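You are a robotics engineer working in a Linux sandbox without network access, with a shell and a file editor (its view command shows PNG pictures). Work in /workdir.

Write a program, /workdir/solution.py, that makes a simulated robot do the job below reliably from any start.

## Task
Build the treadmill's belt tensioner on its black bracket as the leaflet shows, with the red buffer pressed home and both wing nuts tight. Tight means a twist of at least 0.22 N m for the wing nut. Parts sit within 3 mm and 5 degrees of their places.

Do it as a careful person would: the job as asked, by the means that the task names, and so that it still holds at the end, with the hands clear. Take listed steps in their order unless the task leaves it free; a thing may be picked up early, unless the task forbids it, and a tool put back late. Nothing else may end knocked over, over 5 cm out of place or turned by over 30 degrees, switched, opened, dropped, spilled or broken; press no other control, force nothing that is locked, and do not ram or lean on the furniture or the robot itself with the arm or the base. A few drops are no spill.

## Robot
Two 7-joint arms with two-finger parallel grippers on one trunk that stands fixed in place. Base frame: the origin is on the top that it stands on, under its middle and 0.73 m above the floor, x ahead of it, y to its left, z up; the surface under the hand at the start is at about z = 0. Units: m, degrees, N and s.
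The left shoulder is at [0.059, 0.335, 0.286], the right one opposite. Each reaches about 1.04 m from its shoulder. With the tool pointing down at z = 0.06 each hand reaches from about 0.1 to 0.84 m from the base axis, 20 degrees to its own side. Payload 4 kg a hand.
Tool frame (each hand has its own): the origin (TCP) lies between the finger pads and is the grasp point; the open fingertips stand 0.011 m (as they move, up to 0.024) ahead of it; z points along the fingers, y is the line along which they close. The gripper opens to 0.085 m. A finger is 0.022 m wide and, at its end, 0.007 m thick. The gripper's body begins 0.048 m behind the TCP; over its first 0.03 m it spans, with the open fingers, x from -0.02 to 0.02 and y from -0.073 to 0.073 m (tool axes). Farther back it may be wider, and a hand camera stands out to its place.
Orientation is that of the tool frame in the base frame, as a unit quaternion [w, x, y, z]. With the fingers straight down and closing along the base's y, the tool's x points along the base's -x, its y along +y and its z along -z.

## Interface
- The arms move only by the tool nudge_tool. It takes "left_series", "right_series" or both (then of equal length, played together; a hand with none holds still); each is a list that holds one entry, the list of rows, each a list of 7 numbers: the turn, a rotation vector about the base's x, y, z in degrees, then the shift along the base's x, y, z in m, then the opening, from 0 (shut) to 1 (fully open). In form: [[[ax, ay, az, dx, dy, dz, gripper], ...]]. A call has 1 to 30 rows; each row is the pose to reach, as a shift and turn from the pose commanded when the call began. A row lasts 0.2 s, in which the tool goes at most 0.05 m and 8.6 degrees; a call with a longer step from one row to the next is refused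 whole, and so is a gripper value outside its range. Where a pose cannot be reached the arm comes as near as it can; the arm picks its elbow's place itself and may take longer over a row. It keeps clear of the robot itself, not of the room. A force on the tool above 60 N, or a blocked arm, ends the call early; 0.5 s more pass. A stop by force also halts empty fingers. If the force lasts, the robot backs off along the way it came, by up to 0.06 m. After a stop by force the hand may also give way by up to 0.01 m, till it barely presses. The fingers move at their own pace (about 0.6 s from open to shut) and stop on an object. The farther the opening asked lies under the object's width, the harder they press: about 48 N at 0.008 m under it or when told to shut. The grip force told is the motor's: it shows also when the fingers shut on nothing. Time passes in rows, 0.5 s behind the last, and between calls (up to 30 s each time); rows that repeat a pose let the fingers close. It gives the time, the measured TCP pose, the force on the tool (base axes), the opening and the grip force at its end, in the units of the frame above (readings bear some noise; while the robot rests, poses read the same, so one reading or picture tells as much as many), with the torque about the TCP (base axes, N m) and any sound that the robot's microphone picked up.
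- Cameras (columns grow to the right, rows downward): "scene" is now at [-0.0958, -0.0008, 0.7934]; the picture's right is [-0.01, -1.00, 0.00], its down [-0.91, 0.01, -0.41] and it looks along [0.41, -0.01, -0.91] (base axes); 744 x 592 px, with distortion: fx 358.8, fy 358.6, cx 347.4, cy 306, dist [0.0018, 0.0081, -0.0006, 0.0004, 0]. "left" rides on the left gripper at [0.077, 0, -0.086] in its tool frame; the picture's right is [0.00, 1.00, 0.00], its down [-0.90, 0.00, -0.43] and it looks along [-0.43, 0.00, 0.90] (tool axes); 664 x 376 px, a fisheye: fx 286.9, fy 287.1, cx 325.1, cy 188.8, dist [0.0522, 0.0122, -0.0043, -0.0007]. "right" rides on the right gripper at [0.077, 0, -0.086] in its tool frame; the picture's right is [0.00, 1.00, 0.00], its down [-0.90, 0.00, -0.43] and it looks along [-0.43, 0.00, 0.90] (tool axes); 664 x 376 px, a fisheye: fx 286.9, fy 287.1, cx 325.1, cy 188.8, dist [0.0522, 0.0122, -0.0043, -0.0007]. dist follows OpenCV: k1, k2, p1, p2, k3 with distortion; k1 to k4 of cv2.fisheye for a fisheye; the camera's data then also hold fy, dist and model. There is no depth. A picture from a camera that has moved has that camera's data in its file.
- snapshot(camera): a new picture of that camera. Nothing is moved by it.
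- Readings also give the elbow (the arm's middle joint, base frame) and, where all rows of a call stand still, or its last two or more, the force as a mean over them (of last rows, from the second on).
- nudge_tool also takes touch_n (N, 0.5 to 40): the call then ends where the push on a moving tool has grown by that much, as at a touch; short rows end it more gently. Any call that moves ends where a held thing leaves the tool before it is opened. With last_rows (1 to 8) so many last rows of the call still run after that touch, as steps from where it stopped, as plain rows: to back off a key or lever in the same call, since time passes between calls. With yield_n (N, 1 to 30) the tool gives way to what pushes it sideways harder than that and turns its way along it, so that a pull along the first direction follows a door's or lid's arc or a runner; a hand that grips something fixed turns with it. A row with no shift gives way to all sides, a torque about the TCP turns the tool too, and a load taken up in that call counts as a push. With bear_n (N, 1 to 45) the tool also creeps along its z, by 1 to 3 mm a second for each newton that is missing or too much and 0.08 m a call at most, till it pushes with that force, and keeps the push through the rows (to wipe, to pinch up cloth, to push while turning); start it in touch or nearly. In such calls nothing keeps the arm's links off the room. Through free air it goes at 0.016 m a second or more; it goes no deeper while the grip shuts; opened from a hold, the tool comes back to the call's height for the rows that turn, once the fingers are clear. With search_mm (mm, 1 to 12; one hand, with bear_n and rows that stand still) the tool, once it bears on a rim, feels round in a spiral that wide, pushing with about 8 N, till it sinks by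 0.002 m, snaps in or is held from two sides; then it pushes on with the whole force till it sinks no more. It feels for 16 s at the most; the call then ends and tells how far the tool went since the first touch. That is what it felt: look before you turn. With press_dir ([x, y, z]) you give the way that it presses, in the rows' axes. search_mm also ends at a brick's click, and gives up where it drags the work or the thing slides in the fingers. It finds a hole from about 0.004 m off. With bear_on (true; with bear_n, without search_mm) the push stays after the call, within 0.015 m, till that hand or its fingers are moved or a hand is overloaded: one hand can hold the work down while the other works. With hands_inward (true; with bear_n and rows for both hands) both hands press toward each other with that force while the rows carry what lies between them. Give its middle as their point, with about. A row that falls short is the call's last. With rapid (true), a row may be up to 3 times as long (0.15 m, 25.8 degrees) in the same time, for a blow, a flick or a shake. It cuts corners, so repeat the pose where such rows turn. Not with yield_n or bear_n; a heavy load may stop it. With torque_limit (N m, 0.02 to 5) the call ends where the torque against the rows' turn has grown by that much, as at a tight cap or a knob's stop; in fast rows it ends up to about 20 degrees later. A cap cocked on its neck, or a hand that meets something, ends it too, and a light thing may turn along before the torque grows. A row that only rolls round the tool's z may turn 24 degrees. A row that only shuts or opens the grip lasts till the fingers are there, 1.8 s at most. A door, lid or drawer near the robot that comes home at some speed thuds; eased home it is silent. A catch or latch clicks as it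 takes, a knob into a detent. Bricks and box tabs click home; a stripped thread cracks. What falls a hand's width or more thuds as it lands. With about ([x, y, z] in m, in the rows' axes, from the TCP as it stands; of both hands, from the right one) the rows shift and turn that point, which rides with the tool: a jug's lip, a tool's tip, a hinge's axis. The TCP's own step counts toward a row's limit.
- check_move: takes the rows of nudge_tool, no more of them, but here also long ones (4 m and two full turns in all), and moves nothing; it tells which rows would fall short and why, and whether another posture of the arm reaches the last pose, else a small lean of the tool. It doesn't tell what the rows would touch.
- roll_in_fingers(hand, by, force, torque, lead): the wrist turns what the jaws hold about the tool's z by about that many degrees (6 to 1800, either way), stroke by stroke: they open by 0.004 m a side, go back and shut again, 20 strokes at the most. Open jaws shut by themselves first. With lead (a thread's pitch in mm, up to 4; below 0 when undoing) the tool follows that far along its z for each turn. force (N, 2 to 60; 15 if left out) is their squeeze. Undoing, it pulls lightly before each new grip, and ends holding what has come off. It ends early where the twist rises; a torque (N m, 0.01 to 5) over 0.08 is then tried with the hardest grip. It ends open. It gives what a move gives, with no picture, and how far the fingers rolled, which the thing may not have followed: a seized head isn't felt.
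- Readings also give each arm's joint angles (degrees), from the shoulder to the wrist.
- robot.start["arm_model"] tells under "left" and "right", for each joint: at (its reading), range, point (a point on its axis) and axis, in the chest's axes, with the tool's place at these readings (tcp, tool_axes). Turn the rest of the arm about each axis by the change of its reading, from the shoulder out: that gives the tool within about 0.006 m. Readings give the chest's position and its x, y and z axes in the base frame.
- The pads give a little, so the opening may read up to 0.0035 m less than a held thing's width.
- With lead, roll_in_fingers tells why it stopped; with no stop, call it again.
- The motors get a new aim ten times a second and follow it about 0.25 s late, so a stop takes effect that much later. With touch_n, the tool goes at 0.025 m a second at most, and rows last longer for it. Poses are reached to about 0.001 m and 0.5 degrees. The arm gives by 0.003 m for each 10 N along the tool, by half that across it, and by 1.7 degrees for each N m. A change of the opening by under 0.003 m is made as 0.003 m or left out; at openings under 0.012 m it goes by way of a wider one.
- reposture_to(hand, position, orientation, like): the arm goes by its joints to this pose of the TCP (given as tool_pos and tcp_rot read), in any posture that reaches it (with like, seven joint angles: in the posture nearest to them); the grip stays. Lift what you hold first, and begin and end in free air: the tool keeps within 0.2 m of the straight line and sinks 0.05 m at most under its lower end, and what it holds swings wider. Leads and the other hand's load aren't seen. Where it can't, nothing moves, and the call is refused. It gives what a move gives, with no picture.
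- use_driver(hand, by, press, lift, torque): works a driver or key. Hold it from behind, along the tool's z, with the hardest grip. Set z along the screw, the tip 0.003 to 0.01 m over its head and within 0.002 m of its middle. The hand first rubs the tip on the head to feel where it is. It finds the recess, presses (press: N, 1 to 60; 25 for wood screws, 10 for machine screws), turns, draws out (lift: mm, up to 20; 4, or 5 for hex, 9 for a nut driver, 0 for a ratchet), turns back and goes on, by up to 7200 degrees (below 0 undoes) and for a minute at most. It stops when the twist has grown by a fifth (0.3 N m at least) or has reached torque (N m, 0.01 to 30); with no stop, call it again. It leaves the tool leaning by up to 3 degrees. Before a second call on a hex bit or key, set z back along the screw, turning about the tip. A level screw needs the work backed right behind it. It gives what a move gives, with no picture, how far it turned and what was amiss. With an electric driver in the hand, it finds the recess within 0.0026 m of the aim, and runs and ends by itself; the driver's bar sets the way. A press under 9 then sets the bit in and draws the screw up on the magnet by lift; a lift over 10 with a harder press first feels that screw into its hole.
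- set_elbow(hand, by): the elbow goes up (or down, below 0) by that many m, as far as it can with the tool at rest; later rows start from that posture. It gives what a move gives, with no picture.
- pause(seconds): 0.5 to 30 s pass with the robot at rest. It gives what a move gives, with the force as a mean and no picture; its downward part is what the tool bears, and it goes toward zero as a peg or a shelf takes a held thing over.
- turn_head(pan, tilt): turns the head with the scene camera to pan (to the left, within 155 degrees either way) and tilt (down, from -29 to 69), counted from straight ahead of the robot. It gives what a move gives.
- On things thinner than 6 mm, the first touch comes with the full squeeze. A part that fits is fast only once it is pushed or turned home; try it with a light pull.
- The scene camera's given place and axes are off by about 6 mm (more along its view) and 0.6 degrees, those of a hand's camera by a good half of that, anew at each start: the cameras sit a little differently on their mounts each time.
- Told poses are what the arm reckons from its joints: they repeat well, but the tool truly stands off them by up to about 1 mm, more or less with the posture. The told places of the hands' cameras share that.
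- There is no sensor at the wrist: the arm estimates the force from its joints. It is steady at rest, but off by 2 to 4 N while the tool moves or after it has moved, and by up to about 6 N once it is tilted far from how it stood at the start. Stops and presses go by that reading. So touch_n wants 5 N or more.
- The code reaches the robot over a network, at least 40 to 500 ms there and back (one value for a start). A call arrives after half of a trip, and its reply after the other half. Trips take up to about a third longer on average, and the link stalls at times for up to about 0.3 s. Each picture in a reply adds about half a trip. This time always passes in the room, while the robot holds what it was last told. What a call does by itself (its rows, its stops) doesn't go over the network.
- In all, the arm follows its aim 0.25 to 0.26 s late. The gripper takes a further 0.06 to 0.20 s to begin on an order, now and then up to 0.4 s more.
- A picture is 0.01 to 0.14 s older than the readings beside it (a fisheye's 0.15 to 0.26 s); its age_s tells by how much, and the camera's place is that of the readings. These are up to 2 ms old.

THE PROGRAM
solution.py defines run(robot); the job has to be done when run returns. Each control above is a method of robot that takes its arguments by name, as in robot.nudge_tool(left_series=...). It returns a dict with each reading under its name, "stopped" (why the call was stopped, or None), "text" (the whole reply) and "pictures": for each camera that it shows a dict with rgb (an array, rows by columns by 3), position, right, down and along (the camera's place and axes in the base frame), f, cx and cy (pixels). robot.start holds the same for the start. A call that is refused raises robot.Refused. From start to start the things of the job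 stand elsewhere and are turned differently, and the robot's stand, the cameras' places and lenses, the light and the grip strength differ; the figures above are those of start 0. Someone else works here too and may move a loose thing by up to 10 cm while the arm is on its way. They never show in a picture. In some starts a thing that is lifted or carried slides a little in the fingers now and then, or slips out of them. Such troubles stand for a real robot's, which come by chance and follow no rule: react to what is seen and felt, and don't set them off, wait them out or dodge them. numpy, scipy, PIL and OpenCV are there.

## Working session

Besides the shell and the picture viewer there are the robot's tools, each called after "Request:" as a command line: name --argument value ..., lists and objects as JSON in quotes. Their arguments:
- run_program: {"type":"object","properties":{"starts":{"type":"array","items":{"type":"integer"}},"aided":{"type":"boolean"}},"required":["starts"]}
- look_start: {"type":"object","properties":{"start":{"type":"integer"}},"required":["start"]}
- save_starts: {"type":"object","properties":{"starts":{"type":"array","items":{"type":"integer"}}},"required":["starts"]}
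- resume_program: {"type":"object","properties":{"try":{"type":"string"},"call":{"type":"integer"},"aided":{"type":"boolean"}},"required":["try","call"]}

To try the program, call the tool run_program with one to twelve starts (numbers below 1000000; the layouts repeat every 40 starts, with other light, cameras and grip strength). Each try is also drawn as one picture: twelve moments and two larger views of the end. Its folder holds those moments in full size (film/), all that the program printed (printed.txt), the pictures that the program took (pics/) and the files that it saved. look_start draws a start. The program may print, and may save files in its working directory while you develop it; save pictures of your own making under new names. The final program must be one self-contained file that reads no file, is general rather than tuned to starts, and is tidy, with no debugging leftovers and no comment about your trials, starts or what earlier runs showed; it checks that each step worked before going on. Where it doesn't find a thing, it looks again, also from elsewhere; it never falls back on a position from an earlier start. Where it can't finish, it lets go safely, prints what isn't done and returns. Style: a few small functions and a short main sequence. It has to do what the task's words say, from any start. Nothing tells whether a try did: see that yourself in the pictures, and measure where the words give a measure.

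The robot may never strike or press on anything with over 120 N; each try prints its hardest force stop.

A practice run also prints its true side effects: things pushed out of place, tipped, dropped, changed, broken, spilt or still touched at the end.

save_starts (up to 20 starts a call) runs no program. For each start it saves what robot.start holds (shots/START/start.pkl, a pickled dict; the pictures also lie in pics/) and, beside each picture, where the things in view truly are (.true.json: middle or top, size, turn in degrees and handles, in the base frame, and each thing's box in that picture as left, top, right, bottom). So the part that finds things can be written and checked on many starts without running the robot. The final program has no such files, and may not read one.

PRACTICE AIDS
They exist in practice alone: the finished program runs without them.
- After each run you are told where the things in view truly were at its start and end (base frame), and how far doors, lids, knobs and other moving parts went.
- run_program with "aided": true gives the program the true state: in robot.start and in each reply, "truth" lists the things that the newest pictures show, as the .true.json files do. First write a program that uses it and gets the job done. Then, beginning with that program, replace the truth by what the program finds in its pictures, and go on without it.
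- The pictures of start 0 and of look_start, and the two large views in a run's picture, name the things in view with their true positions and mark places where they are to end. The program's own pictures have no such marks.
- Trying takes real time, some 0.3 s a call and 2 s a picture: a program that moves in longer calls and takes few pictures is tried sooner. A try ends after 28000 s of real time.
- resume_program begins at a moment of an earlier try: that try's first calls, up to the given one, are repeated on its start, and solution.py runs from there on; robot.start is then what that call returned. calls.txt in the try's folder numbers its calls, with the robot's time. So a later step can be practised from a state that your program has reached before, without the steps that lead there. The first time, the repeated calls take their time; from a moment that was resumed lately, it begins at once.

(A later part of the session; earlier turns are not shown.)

```bash
cd /workdir && cat src/a_geom.py src/b_shapes.py src/c_parts.py src/d_view.py
```

```text
"""Builds the treadmill's belt tensioner on its bracket, in the order of the leaflet.

Lengths are in mm and angles in degrees; a pose is a 4 x 4 matrix in the base frame. Parts are found by
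fitting their shapes to the pictures of the hand cameras.
"""
import copy
from collections import namedtuple
from functools import cache, cached_property, reduce
from itertools import islice, pairwise, product

import cv2
import numpy as np
from scipy import ndimage
from scipy.spatial.transform import Rotation


class Trouble(Exception):
    """A step did not work out."""


# ------------------------------------------------------------------------------------------------ poses

def pose(shift=(0, 0, 0), turn=(0, 0, 0)):
    """The pose made of a shift and a rotation vector."""
    T = np.eye(4)
    T[:3, :3], T[:3, 3] = cv2.Rodrigues(np.radians(np.array(turn, float)))[0], shift
    return T


def rot_x(angle):
    return pose(turn=(angle, 0, 0))


def rot_y(angle):
    return pose(turn=(0, angle, 0))


def rot_z(angle):
    return pose(turn=(0, 0, angle))


def lifted(T, height):
    return pose((0, 0, height)) @ T


def placed(T, position):
    """The pose turned like T that stands at the given position."""
    T = T.copy()
    T[:3, 3] = position
    return T


def apply(T, points):
    """The points as seen from outside a pose, or from outside each of a stack of poses."""
    shift = T[..., None, :3, 3] if np.ndim(points) > 1 else T[..., :3, 3]
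    return np.asarray(points, float) @ np.swapaxes(T[..., :3, :3], -1, -2) + shift


def chain(*stacks):
    """All products of one pose out of each stack."""
    return reduce(lambda a, b: (a[:, None] @ b).reshape(-1, 4, 4), (np.reshape(stack, (-1, 4, 4)) for stack in stacks))


def dot(a, b):
    return (a * b).sum(-1)


def norm(v):
    return np.linalg.norm(v, axis=-1)


def unit(v):
    return v / (norm(v)[..., None] + 1e-9)


def angle_between(a, b):
    return np.degrees(np.arccos(np.clip(dot(unit(a), unit(b)), -1, 1)))


def lean_of(tools):
    return angle_between(tools[..., :3, 2], -UP)


def turn_of(R):
    return Rotation.from_matrix(R[:3, :3]).as_rotvec(degrees=True)


def heading(v):
    return np.degrees(np.arctan2(v[1], v[0]))


def wrap(angle):
    return (angle + 180) % 360 - 180


def swing(a, b):
    """The shortest rotation vector that takes direction a to direction b."""
    return unit(np.cross(a, b)) * angle_between(a, b)


inv = np.linalg.inv
UP = np.array([0.0, 0.0, 1.0])
DOWN = rot_y(180)
SIDEWAYS = pose(turn=120 * unit(np.ones(3)))

# ----------------------------------------------------------------------------------------------- shapes

def line(a, b, spacing):
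    """Points along a straight edge, and their tangents."""
    along = np.subtract(b, a, dtype=float)
    count = max(2, int(norm(along) / spacing))
    return a + (np.arange(count)[:, None] + 0.5) / count * along, np.tile(unit(along), (count, 1))


def circle(radius, z, spacing):
    angles = np.linspace(0, 2 * np.pi, max(12, int(2 * np.pi * radius / spacing)), endpoint=False)
    c, s = np.cos(angles), np.sin(angles)
    return np.c_[radius * c, radius * s, z + 0 * c], np.c_[-s, c, 0 * c]


def joined(edges, frame=np.eye(4)):
    points, tangents = (np.vstack(part) for part in zip(*edges))
    return apply(frame, points), tangents @ frame[:3, :3].T


class Cylinder:
    def __init__(self, radius, z0, z1, x=0, y=0):
        self.radius, self.z0, self.z1, self.frame = radius, z0, z1, pose((x, y, 0))
        self.corners = joined([circle(radius, z, radius / 4) for z in (z0, z1)], self.frame)[0]

    def distance(self, points):
        p = points - self.frame[:3, 3]
        return np.maximum(norm(p[..., :2]) - self.radius, np.maximum(self.z0 - p[..., 2], p[..., 2] - self.z1))

    def span(self, points, rays):
        """How far along the rays from the points the solid begins and ends."""
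        p, square = points - self.frame[:3, 3], (rays[:, :2] ** 2).sum(1) + 1e-9
        nearest = -(p[:, :2] * rays[:, :2]).sum(1) / square
        half = np.sqrt(np.maximum(nearest ** 2 - ((p[:, :2] ** 2).sum(1) - self.radius ** 2) / square, 0))
        ends = np.sort([(z - p[:, 2]) / (rays[:, 2] + 1e-9) for z in (self.z0, self.z1)], 0)
        return np.maximum(nearest - half, ends[0]), np.minimum(nearest + half, ends[1])

    def edges(self, eye, spacing):
        """Both rims, and the two lines that bound the mantle as seen from the eye."""
        edges = [circle(self.radius, z, spacing) for z in (self.z0, self.z1)]
        x, y, _ = eye - self.frame[:3, 3]
        if np.hypot(x, y) > self.radius:
            for side in (-1, 1):
                angle = np.arctan2(y, x) + side * np.arccos(self.radius / np.hypot(x, y))
                foot = self.radius * np.array([np.cos(angle), np.sin(angle), 0])
                edges.append(line(foot + self.z0 * UP, foot + self.z1 * UP, spacing))
        return joined(edges, self.frame)


class Prism:
    """A convex outline, given counterclockwise, drawn out from z0 to z1 of a frame."""

    def __init__(self, outline, z0, z1, frame=np.eye(4)):
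        self.low, self.high = (apply(frame, [(x, y, z) for x, y in outline]) for z in (z0, z1))
        self.corners = np.vstack([self.low, self.high])
        up = frame[:3, 2]
        self.normals = np.vstack([unit(np.cross(np.roll(self.low, -1, 0) - self.low, up)), -up, up])
        self.offsets = (self.normals * np.vstack([self.low, self.low[0], self.high[0]])).sum(1)
        self.lines = {}

    def distance(self, points):
        return (points @ self.normals.T - self.offsets).max(-1)

    def span(self, points, rays):
        slopes = rays @ self.normals.T + 1e-9
        crossings = (self.offsets - points @ self.normals.T) / slopes
        return np.where(slopes < 0, crossings, -1e9).max(1), np.where(slopes > 0, crossings, 1e9).min(1)

    def edges(self, eye, spacing):
        if spacing not in self.lines:
            ends = [*zip(self.low, np.roll(self.low, -1, 0)), *zip(self.high, np.roll(self.high, -1, 0))]
            ends += zip(self.low, self.high) if len(self.low) == 4 else []
            self.lines[spacing] = joined([line(a, b, spacing) for a, b in ends])
        return self.lines[spacing]


def box(x0, x1, y0, y1, z0, z1, frame=np.eye(4)):
    return Prism([(x0, y0), (x1, y0), (x1, y1), (x0, y1)], z0, z1, frame)


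class Shape:
    """Solids less their bores. Marks are circles (radius, z) on the surface; sides that mirror show no edges."""

    def __init__(self, solids, bores=(), marks=(), spacing=1.5, mirrors=False):
        self.solids, self.bores, self.marks, self.spacing, self.mirrors = solids, bores, marks, spacing, mirrors
        self.corners = np.vstack([solid.corners for solid in solids])
        self.middle = (self.corners.min(0) + self.corners.max(0)) / 2
        self.radius = norm(self.corners - self.middle).max()

    def distance(self, points):
        return np.min([solid.distance(points) for solid in self.solids], 0)

    @cached_property
    def points(self):
        """Points spread through the whole shape."""
        lattice = np.array(list(product(*np.linspace(self.corners.min(0), self.corners.max(0), 12).T)))
        return np.vstack([self.corners[::2], lattice[self.distance(lattice) < 0.1]])

    def hides(self, points, eye):
        """Which of the points cannot be seen from the eye."""
        rays = unit(eye - points)
        hollows, through = [bore.span(points, rays) for bore in self.bores], 0
        for solid in self.solids:
            begin, end = solid.span(points, rays)
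            begin, end = np.maximum(begin, 0), np.minimum(end, norm(eye - points))
            through = through + np.maximum(end - begin, 0)
            for a, b in hollows:
                through = through - np.maximum(np.minimum(end, b) - np.maximum(begin, a), 0)
        return through > 0.3

    def edges(self, eye):
        """The points of the edges that can be seen from the eye, and their tangents."""
        points, tangents = joined([solid.edges(eye, self.spacing) for solid in (*self.solids, *self.bores)]
                                  + [circle(radius, z, self.spacing) for radius, z in self.marks])
        keep = ~self.hides(points, eye)
        for bore in self.bores:
            keep &= bore.distance(points) > -0.1
        if self.mirrors and abs(unit(eye - self.middle)[2]) > 0.5:
            keep &= (points - self.middle)[:, 2] * np.sign((eye - self.middle)[2]) > self.middle[2] - 0.1
        return points[keep], tangents[keep]


class Group:
    """Placed shapes that move as one, taken in the frame of a pose."""

    def __init__(self, things, frame):
        self.members = [(shape, inv(frame) @ T) for shape, T in things]
        self.middle = self.members[0][0].middle

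    def edges(self, eye):
        points, tangents = joined([joined([shape.edges(apply(inv(T), eye))], T) for shape, T in self.members])
        keep = ~np.any([shape.hides(apply(inv(T), points), apply(inv(T), eye)) for shape, T in self.members], 0)
        return points[keep], tangents[keep]
# ------------------------------------------------------------------------------------------------ parts

WING = [(7.3, 1.7), (12, 3.4), (19.6, 11.2), (19.1, 17.6), (17.2, 20), (11.6, 19.3), (7.3, 11.3)]
SHAPES = {
    "bush": Shape([Cylinder(14.7, 0, 8), Cylinder(8.8, 8, 21.6)], [Cylinder(5.5, 0, 21.6)]),
    "buffer": Shape([Cylinder(12.9, 0, 7), Cylinder(7.8, 7, 22.3)], [Cylinder(4.3, 0, 22.3)]),
    "arm": Shape([box(-20, 115, -18, 18, 0, 12), Cylinder(5, 12, 52, x=95), Cylinder(4, 52, 74, x=95)],
                 [Cylinder(9.6, 0, 12), Cylinder(8.65, 0, 12, x=50)], spacing=2.5),
    "washer": Shape([Cylinder(12, 0, 4)], [Cylinder(4.8, 0, 4)], mirrors=True),
    "nut": Shape([Cylinder(8, 0, 10)] + [Prism(WING, -1.75, 1.75, rot_z(a) @ rot_x(90)) for a in (0, 180)],
                 [Cylinder(4.5, 0, 10)], spacing=1.2),
    "spacer": Shape([Cylinder(9, 0, 12)], [Cylinder(5.7, 0, 12)], spacing=1.2),
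    "bearing": Shape([Cylinder(14.5, 0, 9)], [Cylinder(5.6, 0, 9)], list(product((7.5, 12.7), (0, 9))), mirrors=True),
    "pulley": Shape([Cylinder(27.5, 0, 2.5), Cylinder(24, 2.5, 25.5), Cylinder(27.5, 25.5, 28)],
                    [Cylinder(15.5, 0, 9), Cylinder(8, 9, 19), Cylinder(15.5, 19, 28)], spacing=2.5),
    "guide": Shape([box(-9, 9, -36, 36, 0, 62)], [Cylinder(3.4, 0, 26, y=y) for y in (-24, 24)], spacing=2.5),
    "bracket": Shape([Cylinder(5, 0, 20), Cylinder(4, 20, 43), Cylinder(4, 0, 21, x=50), box(85.5, 110.5, -15, 15, 0, 8),
                      Cylinder(3, 0, 25, x=138, y=24), Cylinder(3, 0, 25, x=138, y=-24)]),
}
FREE_MIDDLE = (55, 130, 0)
PLATE = Shape([box(-40, 150, -50, 50, -8, 0)], spacing=5)
BOARD = Shape([box(-265, 375, -70, 240, -17, -8), *(box(x - 4, x + 4, 30, 70, -8, 0) for x in (-100, -200)),
               *(box(7.5, 102.5, y - 5, y + 5, -8, -2) for y in (-56, 56)),
               *(box(x - 5, x + 5, -25, 25, -8, -2) for x in (-46, 156)),
               *(Cylinder(radius, z0, z1, x, y) for x, y in ((-95, 130), (200, 130), (275, 135), (275, -30), (210, -30))
                 for radius, z0, z1 in ((8, -8, 0), (3.5, 0, 4)))], spacing=5)
# --------------------------------------------------------------------------------------------- pictures

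MOUNT = pose((76.8, 0, -85.6), (0, -25.48, 0)) @ rot_z(90)
OPEN = 85.3


def fingertip(gap):
    """How far the fingertips stand ahead of the TCP."""
    return np.sqrt(57.1 ** 2 - (gap / 2 - 4.9) ** 2) - 32.7


def fingers(gap):
    """The shape of the fingers, as far as they are in their camera's way."""
    y, z = gap / 2, fingertip(gap)
    outlines = [(12, [(y - 0.5, z + 1), (y - 0.5, z - 38), (y + 9.5, z - 38), (y + 9.5, z + 1)]),
                (15, [(y + 4, z - 8), (y + 4, z - 58), (y + 34, z - 58), (y + 30, z - 44), (y + 14, z - 8)]),
                (21, [(y + 10, z - 37), (y + 1, z - 40), (5, -76), (60, -90), (y + 32, z - 50)])]
    return Shape([Prism(outline, -half, half, rot_z(a) @ SIDEWAYS) for half, outline in outlines for a in (0, 180)])


class View:
    """A picture of a hand's fisheye camera, with that hand's pose and the things that may block its sight."""

    def __init__(self, picture, gap, mount=MOUNT):
        told = pose(np.multiply(picture["position"], 1000))
        told[:3, :3] = Rotation.from_matrix(np.c_[picture["right"], picture["down"], picture["along"]]).as_matrix()
        self.tool, self.mount = told @ inv(MOUNT), mount
        self.blockers = [(fingers(gap), self.tool)]
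        self.rgb = picture["rgb"].astype(np.float32) / 255
        self.balance = np.float32(0.7 / np.percentile(self.rgb.max(2), 80))
        self.focal = np.array([picture["f"], picture["fy"]])
        self.centre = np.array([picture["cx"], picture["cy"]]) - 0.5
        self.bend = np.r_[picture["dist"][::-1], 1]

    def from_hand(self):
        """The same picture, placed in the tool frame."""
        view = copy.copy(self)
        view.tool, view.blockers = np.eye(4), [(shape, inv(self.tool) @ T) for shape, T in self.blockers]
        return view

    def among(self, things):
        """The same picture, with more things that may block its sight."""
        view = copy.copy(self)
        view.blockers = self.blockers + list(things)
        return view

    @property
    def eye(self):
        return apply(self.tool, self.mount[:3, 3])

    def project(self, points):
        p = (points - self.eye) @ (self.tool @ self.mount)[:3, :3]
        off = norm(p[..., :2]) + 1e-9
        angle = np.minimum(np.arctan2(off, p[..., 2]), 1.5)
        return p[..., :2] * (angle * np.polyval(self.bend, angle ** 2) / off)[..., None] * self.focal + self.centre

    def slopes(self, points):
        """By how many pixels each point moves for a mm along x, y and z."""
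        return self.project(points[..., None, :] + np.eye(3)) - self.project(points)[..., None, :]

    def shows(self, points):
        pixels = self.project(points)
        seen = (pixels > 3).all(1) & (pixels < np.subtract(self.rgb.shape[1::-1], 4)).all(1)
        seen &= norm(pixels - self.centre) < 1.1 * self.focal[0]
        for shape, T in self.blockers:
            centre = apply(T, shape.middle) - self.eye
            behind = seen & (norm(np.cross(unit(points - self.eye), centre)) < shape.radius)
            if behind.any():
                seen[behind] = ~shape.hides(apply(inv(T), points[behind]), apply(inv(T), self.eye))
        return seen

    def colours(self, points):
        """The picture's colours where the points lie."""
        return cv2.remap(self.rgb, np.float32(self.project(points)[None]), None, cv2.INTER_LINEAR)[0]

    def unblocked(self):
        """Which pixels show something other than the blockers."""
        mask = np.ones(self.rgb.shape[:2], np.uint8)
        for shape, T in self.blockers:
            for solid in shape.solids:
                cv2.fillConvexPoly(mask, cv2.convexHull(np.int32(self.project(apply(T, solid.corners)) + 0.5)), 0)
        return cv2.erode(mask, np.ones((3, 3)), borderValue=0)

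    def outline(self, shape, T):
        """The edge points of a shape that should show, their pixels, and the normals to the edges there."""
        points, tangents = joined([shape.edges(apply(inv(T), self.eye))], T)
        seen = self.shows(points)
        pixels = self.project(points[seen])
        along = unit(self.project(points[seen] + 0.1 * tangents[seen]) - pixels)
        return points[seen], pixels, np.c_[-along[:, 1], along[:, 0]]

    def nearest_edges(self, pixels, normals, width):
        """How far along each normal the picture's best edge lies, and how clear it is (0 to 1)."""
        steps = np.arange(-int(2 * width) - 3, int(2 * width) + 4) / 2
        across, aside = pixels[:, None] + normals[:, None] * steps[:, None], normals[:, None, ::-1] * (-1, 1)
        profile = sum(cv2.remap(self.rgb, np.float32(across + k * aside), None, cv2.INTER_CUBIC) for k in (-1, 0, 1))
        slope, steps = norm(profile[:, 4:] + profile[:, 3:-1] - profile[:, 1:-3] - profile[:, :-4]) / 6, steps[3:-3]
        before, here, after = slope[:, :-2], slope[:, 1:-1], slope[:, 2:]
        merit = np.sqrt(here) * (here >= np.maximum(before, after)) * np.exp(-(steps / width) ** 2)
        best = np.arange(len(pixels)), merit.argmax(1)
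        fine = 0.25 * (before - after)[best] / np.minimum((before - 2 * here + after)[best], -1e-6)
        return steps[best[1]] + fine.clip(-0.5, 0.5), np.clip(here[best] / 0.1 - 0.2, 0, 1) * (merit[best] > 0)

    @cached_property
    def edge_maps(self):
        """For eight directions, how clear an edge across that direction each pixel is."""
        dx, dy = (cv2.Sobel(cv2.GaussianBlur(self.rgb, (0, 0), 0.7), -1, *order) / 4 for order in ((1, 0), (0, 1)))
        slopes = np.array([norm(dx * np.cos(a) + dy * np.sin(a)) for a in np.pi / 8 * np.arange(8)], np.float32)
        return np.maximum(slopes - 1.3 * np.roll(slopes, 4, 0) - 0.008, 0) / (slopes + 0.04)
```

```bash
cd /workdir && cat src/e_fit.py src/f_room.py src/g_hand.py
```

```text
# ---------------------------------------------------------------------------------------------- fitting

FREE, LEVEL = (20, 20, 2, 20, 20, 20), (20, 20, 2, 0.02, 0.02, 20)


def refine(shape, start, views, spread=FREE, widths=(4, 3, 2, 2, 1.5, 1.5)):
    """Moves a shape till its edges lie on those of the pictures; the spread says how far it may shift and turn."""
    T, moved, stiffness = start, np.zeros(6), np.diag(1 / np.square(spread))
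    for width in widths:
        middle, rows = apply(T, shape.middle), []
        for view in views:
            points, pixels, normals = view.outline(shape, T)
            if len(points):
                pull = (view.slopes(points) * normals[:, None]).sum(2)
                rows.append(np.c_[pull, np.radians(np.cross(points - middle, pull)),
                                  np.transpose(view.nearest_edges(pixels, normals, width))])
        if not rows:
            break
        slopes, offsets, clarity = (np.squeeze(part) for part in np.hsplit(np.vstack(rows), [6, 7]))
        step = np.zeros(6)
        for _ in range(4):
            weighted = slopes.T * clarity / (1 + (3 * (offsets - slopes @ step) / width) ** 2) / 2
            step = np.linalg.solve(weighted @ slopes + stiffness, weighted @ offsets - stiffness @ moved)
        T, moved = pose(middle + step[:3], step[3:]) @ pose(-middle) @ T, moved + step
    return T


def agreement(shape, T, views):
    """The share of a shape's edges that the pictures show where they should be."""
    hits = [np.zeros(5)]
    for view in views:
        _, pixels, normals = view.outline(shape, T)
        if len(pixels):
            offsets, clarity = view.nearest_edges(pixels, normals, 2)
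            hits.append(np.minimum(2 * clarity, 1) * np.exp(-(offsets / 1.2) ** 2))
    return np.concatenate(hits).mean()


class OpenFingers:
    """Edges of the open gripper that its camera sees, in the tool frame."""

    middle = MOUNT[:3, 3]
    lines = [(10.8, 50.2, 8.7, 10.1, 43.75, 9.7), (7.8, 42.65, 11.45, -4.9, 42.65, 11.45),
             (-10.6, 42.65, 6, -10.65, 42.65, -24.5), (7.5, 55.8, -10.1, 7.55, 55.8, -21.4),
             (7.9, 66.3, -33.2, 7.9, 61.1, -31.3), (17.3, 29.15, -48.95, 17.5, 23.75, -55.3),
             (10.75, 13.3, -48.15, 11.35, 7.75, -48.45), (11.35, 49.2, 1, 11.5, 49.05, -22.8),
             (11.5, 43.9, 9.5, 11.6, 43.9, -22.6), (11.9, 49.8, -26.65, 11.45, 46.1, -26.1)]

    def edges(self, eye):
        return joined([line(*np.reshape(ends, (2, 3)) * (1, side, 1), 1) for ends in self.lines for side in (-1, 1)])


def shift_scores(view, shape, T, shifts, maps):
    """How well the edges of a shape meet those of a picture, for each of many small shifts of its pose."""
    points, pixels, normals = view.outline(shape, T)
    if len(points) < 10:
        return np.zeros(len(shifts))
    some = np.linspace(0, len(points) - 1, min(len(points), 120)).astype(int)
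    ways = np.round(np.arctan2(normals[some, 1], normals[some, 0]) * 8 / np.pi).astype(int) % 8
    moves = np.round(shifts @ view.slopes(points.mean(0))).astype(int)
    low, high = moves.min(0), moves.max(0) + 1
    width, height = high - low
    corners = np.clip(np.round(pixels[some]).astype(int) + low + 64, 0, np.subtract(maps.shape[:0:-1], high - low))
    scores = sum(maps[way, y:y + height, x:x + width] for way, (x, y) in zip(ways, corners))
    return scores[moves[:, 1] - low[1], moves[:, 0] - low[0]] / len(some)


def scan(shape, guesses, views, reach, blur, spread=FREE, keep=5):
    """Shifts each guessed pose about within reach, refines the best ones and gives the one that agrees most."""
    step = max(0.5, max(reach) / 14)
    shifts = np.array(list(product(*(step * np.arange(-int(r / step), int(r / step) + 1) for r in reach))))
    maps = [np.pad(ndimage.gaussian_filter(view.edge_maps, (0, blur, blur)), ((0, 0), (64, 64), (64, 64)))
            for view in views]
    ranked = []
    for T in guesses:
        scores = sum(shift_scores(view, shape, T, shifts, m) for view, m in zip(views, maps))
        ranked.append((scores.max(), pose(shifts[scores.argmax()]) @ T))
    ranked.sort(key=lambda entry: -entry[0])
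    fits = [refine(shape, T, views, spread, (3 * blur, 2 * blur, 3, 2, 2, 1.5, 1.5)) for _, T in ranked[:keep]]
    return max(((T, agreement(shape, T, views)) for T in fits), key=lambda entry: entry[1])


def find_mount(views):
    """How a camera truly sits on its hand, from where it sees the open finger pads."""
    views = [view.from_hand() for view in views]
    for view in views:
        view.blockers = []
    guesses = [pose((x, 0, z)) for x in range(-9, 10, 3) for z in range(-14, 15)]
    seen, _ = scan(OpenFingers(), guesses, views, (2, 8, 0), 1, (4, 3, 4, 0.25, 0.25, 0.25))
    return inv(seen) @ MOUNT
# -------------------------------------------------------------------------------------------- free space

PLAY = 14
BEHIND = Shape([Prism([(250, -17), (450, -17), (450, 255), (345, 255)], -400, 105, SIDEWAYS),  # the leaflet
                box(105, 700, 300, 450, -17, 30)])
TRUNK = Shape([Cylinder(52, 0, 62), box(-120, 65, -30, 30, 0, 122), Cylinder(24, 0, 900),
               Cylinder(66, 0, 900, 59, 335), Cylinder(66, 0, 900, 59, -335)])


def plate_points(outline, levels, spacing):
    """Points over a plate of each finger, from its outline (y, z) and some levels of x."""
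    rim = np.vstack([np.linspace(a, b, 2 + int(norm(np.subtract(b, a)) / spacing)) for a, b in pairwise(outline)])
    return np.array([(x, side * y, z) for x in levels for side in (-1, 1) for y, z in np.unique(rim, axis=0)])


@cache
def hull(gap):
    """Points over the fingers, and over the rest of the hand with its wrist and camera, in the tool frame."""
    y, z = gap / 2, fingertip(gap)
    pads = plate_points([(y, z - 37), (y, z), (y + 8, z), (y + 8, z - 20)], np.linspace(-11, 11, 5), 5)
    knuckles = plate_points([(y + 14, z - 20), (y + 14, z - 32), (y + 26, z - 43), (y + 26, z - 55)], (-9, 0, 9), 6)
    links = plate_points([(0, -50), (13, -50), (y + 7, z - 39), (y + 26, z - 50), (68, -80)], (-19, 0, 19), 12)
    camera = list(product((58, 80, 102), np.linspace(-50, 50, 7), (-80, -120)))
    rings = [circle(38 if depth < 130 else 47, -depth, 15)[0] for depth in range(65, 360, 20)]
    return np.vstack([pads, knuckles]), np.vstack([links, camera, *rings])


def closing_fingers(width):
    """Points over the way that the fingers go as they close on a thing, short of the thing itself."""
    return np.vstack([hull(gap)[0] + (fingertip(width) - fingertip(gap)) * UP for gap in (width + 10, min(width + PLAY, OPEN))])


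class Relief:
    """How high things stand at each place of the table, on a grid of 1 mm."""

    corner, size = np.array([-300, -950]), (1200, 1900)

    def __init__(self, things, ground=None):
        self.heights = ground.heights.copy() if ground else np.zeros(self.size, np.float32)
        self.widened = {}
        for shape, T in things:
            for solid in shape.solids:
                cells = self.cells(apply(T, solid.corners))
                area = tuple(slice(axis.min(), axis.max() + 1) for axis in cells)
                feet = np.moveaxis(np.mgrid[area], 0, -1).reshape(-1, 2) + self.corner
                begin, end = solid.span(apply(inv(T), np.c_[feet, 0 * feet[:, 0]]), T[2:3, :3])
                tops = np.where(end > begin, end, 0).reshape(self.heights[area].shape)
                self.heights[area] = np.maximum(self.heights[area], tops)

    def cells(self, points):
        return tuple((points[..., k] - self.corner[k] + 0.5).astype(int).clip(0, self.size[k] - 1) for k in (0, 1))

    def room(self, poses, points, margin):
        """For each pose, how far its points stay above everything that stands within a margin around them."""
        if margin not in self.widened:
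            disc = cv2.getStructuringElement(cv2.MORPH_ELLIPSE, (2 * margin + 1,) * 2)
            self.widened[margin] = cv2.dilate(self.heights, disc)
        points = apply(np.asarray(poses), points)
        return (points[..., 2] - self.widened[margin][self.cells(points)]).min(-1)

    def crowding(self, tools, width):
        """For each pose of a hand that grips or lets go, a cost for being close to things; infinite if it touches."""
        near, far = closing_fingers(width), hull(width)[1]
        costs = np.where(self.room(tools, near, 2) > 0, 0, np.inf)
        free = np.isfinite(costs)
        tools = tools[free]
        around = self.room(tools, far, 14)
        costs[free] = (np.where((self.room(tools, far, 7) > 3) & (around > -150), 0, np.inf) + 6 * (around < 12)
                       + 6 * (self.room(tools, near, 4) < 0) + 2 * (self.room(tools, near, 7) < 0))
        return costs

    def is_well_clear(self, tools, points):
        """Whether the points of a hand keep a good distance, also from things that may have been moved."""
        return (self.room(tools, points, 14) > 15) & (apply(np.asarray(tools), points)[..., 2].min(-1) > 95)
# ------------------------------------------------------------------------------------------------ hands

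UPPER_ARM, FOREARM, WRIST = 421.0, 314.0, 309.5
NOTHING = np.zeros((0, 3))


def between(a, b, share):
    return placed(pose(turn=share * turn_of(b @ inv(a))) @ a, a[:3, 3] + share * (b[:3, 3] - a[:3, 3]))


def in_rows(goals, step=48):
    """Poses that lead straight from goal to goal, by at most a step in each row."""
    poses = []
    for a, b in pairwise(goals):
        count = 1 + int(max(norm((b - a)[:3, 3]) / step, norm(turn_of(b @ inv(a))) / 8.4))
        poses += [between(a, b, (k + 1) / count) for k in range(count)]
    return poses


def lean_and_yaw(tool):
    lean = swing(-UP, tool[:3, 2])
    return lean, heading(-(pose(turn=-lean) @ tool)[:2, 0])


def upright_tool(x, y, z, yaw=180):
    return pose((x, y, z)) @ rot_z(yaw) @ DOWN


class Hand:
    """One arm with its gripper and camera. It keeps track of the pose that was commanded last."""

    def __init__(self, robot, name):
        self.robot, self.name = robot, name
        self.side = 1 if name == "left" else -1
        self.shoulder = 1000 * np.add(robot.start["chest position"], robot.start["arm_model"][name]["point"][1])
        self.home, self.rest = upright_tool(340, 130 * self.side, 180), upright_tool(300, 700 * self.side, 350)
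        self.mount, self.opening, self.load, self.heard = MOUNT, OPEN, NOTHING, ""
        self.read(robot.start)
        self.aim = self.pose

    def read(self, reply):
        self.pose = pose(np.multiply(reply[self.name + "_tool_pos"], 1000),
                         Rotation.from_quat(np.roll(reply[self.name + "_tcp_rot"], -1)).as_rotvec(degrees=True))
        self.force = np.array(reply[self.name + "_contact_force"])
        self.torque = np.array(reply[self.name + "_wrist_torque"])
        self.gap = 1000 * reply[self.name + "_finger_gap"]
        self.is_holding = reply[self.name + "_finger_force"] > 2.5
        self.heard += reply.get("heard") or ""
        self.joints = reply[self.name + "_joint angles"]
        return reply["stopped"] or ("out of reach" if "out of reach" in reply["text"] else None)

    def series(self, poses):
        """The rows for a run of poses, counted from the aim."""
        rows, last = [], np.zeros(3)
        for T in poses:
            turn = turn_of(T @ inv(self.aim))
            last = turn - 360 * unit(turn) if norm(turn - last) > 180 else turn
            rows.append(np.r_[last, (T - self.aim)[:3, 3] / 1000, self.opening / OPEN].tolist())
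        return {self.name + "_series": [rows]}

    def order(self, control, **arguments):
        """Has the robot do something. Tells why it stopped short, if it did."""
        try:
            return self.read(control(**arguments))
        except self.robot.Refused as refusal:
            raise Trouble(f"the {self.name} arm cannot do as asked: {refusal}") from refusal

    def play(self, poses, **options):
        """Goes through the poses, a row each. Tells why it stopped short, if it did."""
        for first in range(0, len(poses), 30):
            rows = poses[first:first + 30]
            stopped = self.order(self.robot.nudge_tool, **self.series(rows), **options)
            if stopped and "line" in stopped:
                way = unit((rows[-1] - self.aim)[:3, 3])
                self.aim = pose(way * (way @ (self.pose - self.aim)[:3, 3])) @ self.aim
            else:
                self.aim = self.pose if stopped else rows[-1]
            if stopped:
                return stopped
        return None

    def move(self, *goals, step=48, rest=0, opening=None, **options):
        self.opening = self.opening if opening is None else min(opening, OPEN)
        poses = in_rows([self.aim, *goals], step) or [self.aim]
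        return self.play(poses + poses[-1:] * rest, **options)

    def height_over(self, T):
        return self.pose[2, 3] - T[2, 3]

    def let_go(self, width, rise=30):
        self.move(opening=width + PLAY, rest=1)
        self.load = NOTHING
        self.move(lifted(self.aim, rise), step=15)

    def set_down(self):
        """Lowers what it still holds till that touches something, and lets go of it there."""
        if len(self.load) and self.is_holding:
            self.move(lifted(self.aim, -apply(self.aim, self.load)[:, 2].min()), step=4, touch_n=7)
            self.let_go(self.gap)
        self.load = NOTHING

    def look(self):
        return View(self.robot.snapshot(camera=self.name)["pictures"][self.name], self.gap, self.mount)

    def straighten(self):
        """Goes to its place of rest in the usual posture: elbow up, and the wrist in the middle of its range."""
        self.move(lifted(self.aim, max(0, 350 - self.aim[2, 3])))
        stopped = self.order(self.robot.reposture_to, hand=self.name, position=(self.rest[:3, 3] / 1000).tolist(),
                             orientation=np.roll(Rotation.from_matrix(self.rest[:3, :3]).as_quat(), 1).tolist(),
                             like=[-heading(self.rest[:3, 3] - self.shoulder), 20, 0, 80, 0, 80, 0])
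        self.aim = self.pose if stopped else self.rest

    def is_twisted(self):
        return self.joints[1] < 0 or abs(self.joints[2]) > 65

    def posture(self, tools):
        """With the elbow up: the wrist's distance from the shoulder, its bend and its roll."""
        ahead, outward = tools[..., :3, 2], tools[..., :3, 0]
        span = tools[..., :3, 3] - WRIST * ahead - self.shoulder
        length, along = norm(span)[..., None], unit(span)
        to_elbow = (UPPER_ARM ** 2 - FOREARM ** 2 + length ** 2) / (2 * length)
        rise = np.sqrt(np.maximum(UPPER_ARM ** 2 - to_elbow ** 2, 0))
        forearm = unit(span - to_elbow * along - rise * unit(UP - along * along[..., 2:]))
        back = unit(np.cross(forearm, np.cross(UP, along)))
        back = back - (dot(back, ahead) / (1.001 + dot(forearm, ahead)))[..., None] * (forearm + ahead)
        roll = np.arctan2(dot(np.cross(back, outward), ahead), dot(back, outward))
        return length[..., 0], angle_between(forearm, ahead), np.degrees(roll)

    def strain(self, tools):
        """For each pose, a cost for being awkward to reach; infinite where it is out of reach."""
        length, bend, roll = self.posture(tools)
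        cost = (roll / 55) ** 2 + np.maximum(abs(length - 470) - 160, 0) / 8 + np.maximum(bend - 90, 0) / 3
        reached = (length > 256) & (length < 712) & (bend < 110) & (abs(roll) < 140)
        return np.where(reached, cost + lean_of(tools) / 8 + (lean_of(tools) / 14) ** 2, np.inf)

    def points(self):
        return np.vstack([*hull(round(self.gap)), *hull(round(self.opening)), self.load])

    def arc(self, start, goal, height):
        """Poses that lead up to a height, round the arm's own foot and down to the goal."""
        ends = [lifted(T, max(0, height - apply(T, self.points())[:, 2].min())) for T in (start, goal)]
        (lean0, yaw0), (lean1, yaw1) = (lean_and_yaw(T) for T in ends)
        wrists = [apply(T, (0, 0, -WRIST)) - self.shoulder for T in ends]
        roll0, roll1 = self.posture(np.array(ends))[2]
        expected = wrap(heading(wrists[1]) - heading(wrists[0])) - (roll1 - roll0)
        yaw = expected + wrap(yaw1 - yaw0 - expected)
        nearest = min(290, *(norm(wrist[:2]) for wrist in wrists))
        poses = [ends[0]]
        for share in np.linspace(0, 1, 2 + int(max(norm(wrists[1] - wrists[0]) / 140, abs(yaw) / 50)))[1:-1]:
            T = pose(turn=lean0 + share * (lean1 - lean0)) @ rot_z(yaw0 + share * yaw) @ DOWN
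            wrist = wrists[0] + share * (wrists[1] - wrists[0])
            wrist[:2] *= max(1, nearest / norm(wrist[:2]))
            x, y, _ = self.shoulder + wrist + WRIST * T[:3, 2]
            poses.append(placed(T, (x, y, ends[0][2, 3] + share * (ends[1][2, 3] - ends[0][2, 3]))))
        return poses + [ends[1], goal]

    def routes(self, start, goal, relief):
        """Yields ways to the goal that pass well above everything: straight ones first, then by way of home."""
        for stops, height in product(([], [self.home]), (105, 135, 190, 280)):
            poses = [T for a, b in pairwise([start, *stops, goal]) for T in self.arc(a, b, height)]
            if relief.is_well_clear(in_rows(poses[:-1]), self.points()).all():
                yield poses

    def can_follow(self, poses):
        try:
            return "short" not in self.robot.check_move(**self.series(poses))["text"]
        except self.robot.Refused:
            return False

    def travel(self, goal, relief, then=()):
        """Goes to the goal, if it can get there and on through the poses that follow."""
        for poses in islice(self.routes(self.aim, goal, relief), 5):
            if self.can_follow([*poses, *then]):
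                if self.move(*poses, rest=2):
                    raise Trouble(f"the {self.name} hand was stopped on its way")
                return True
        return False
```

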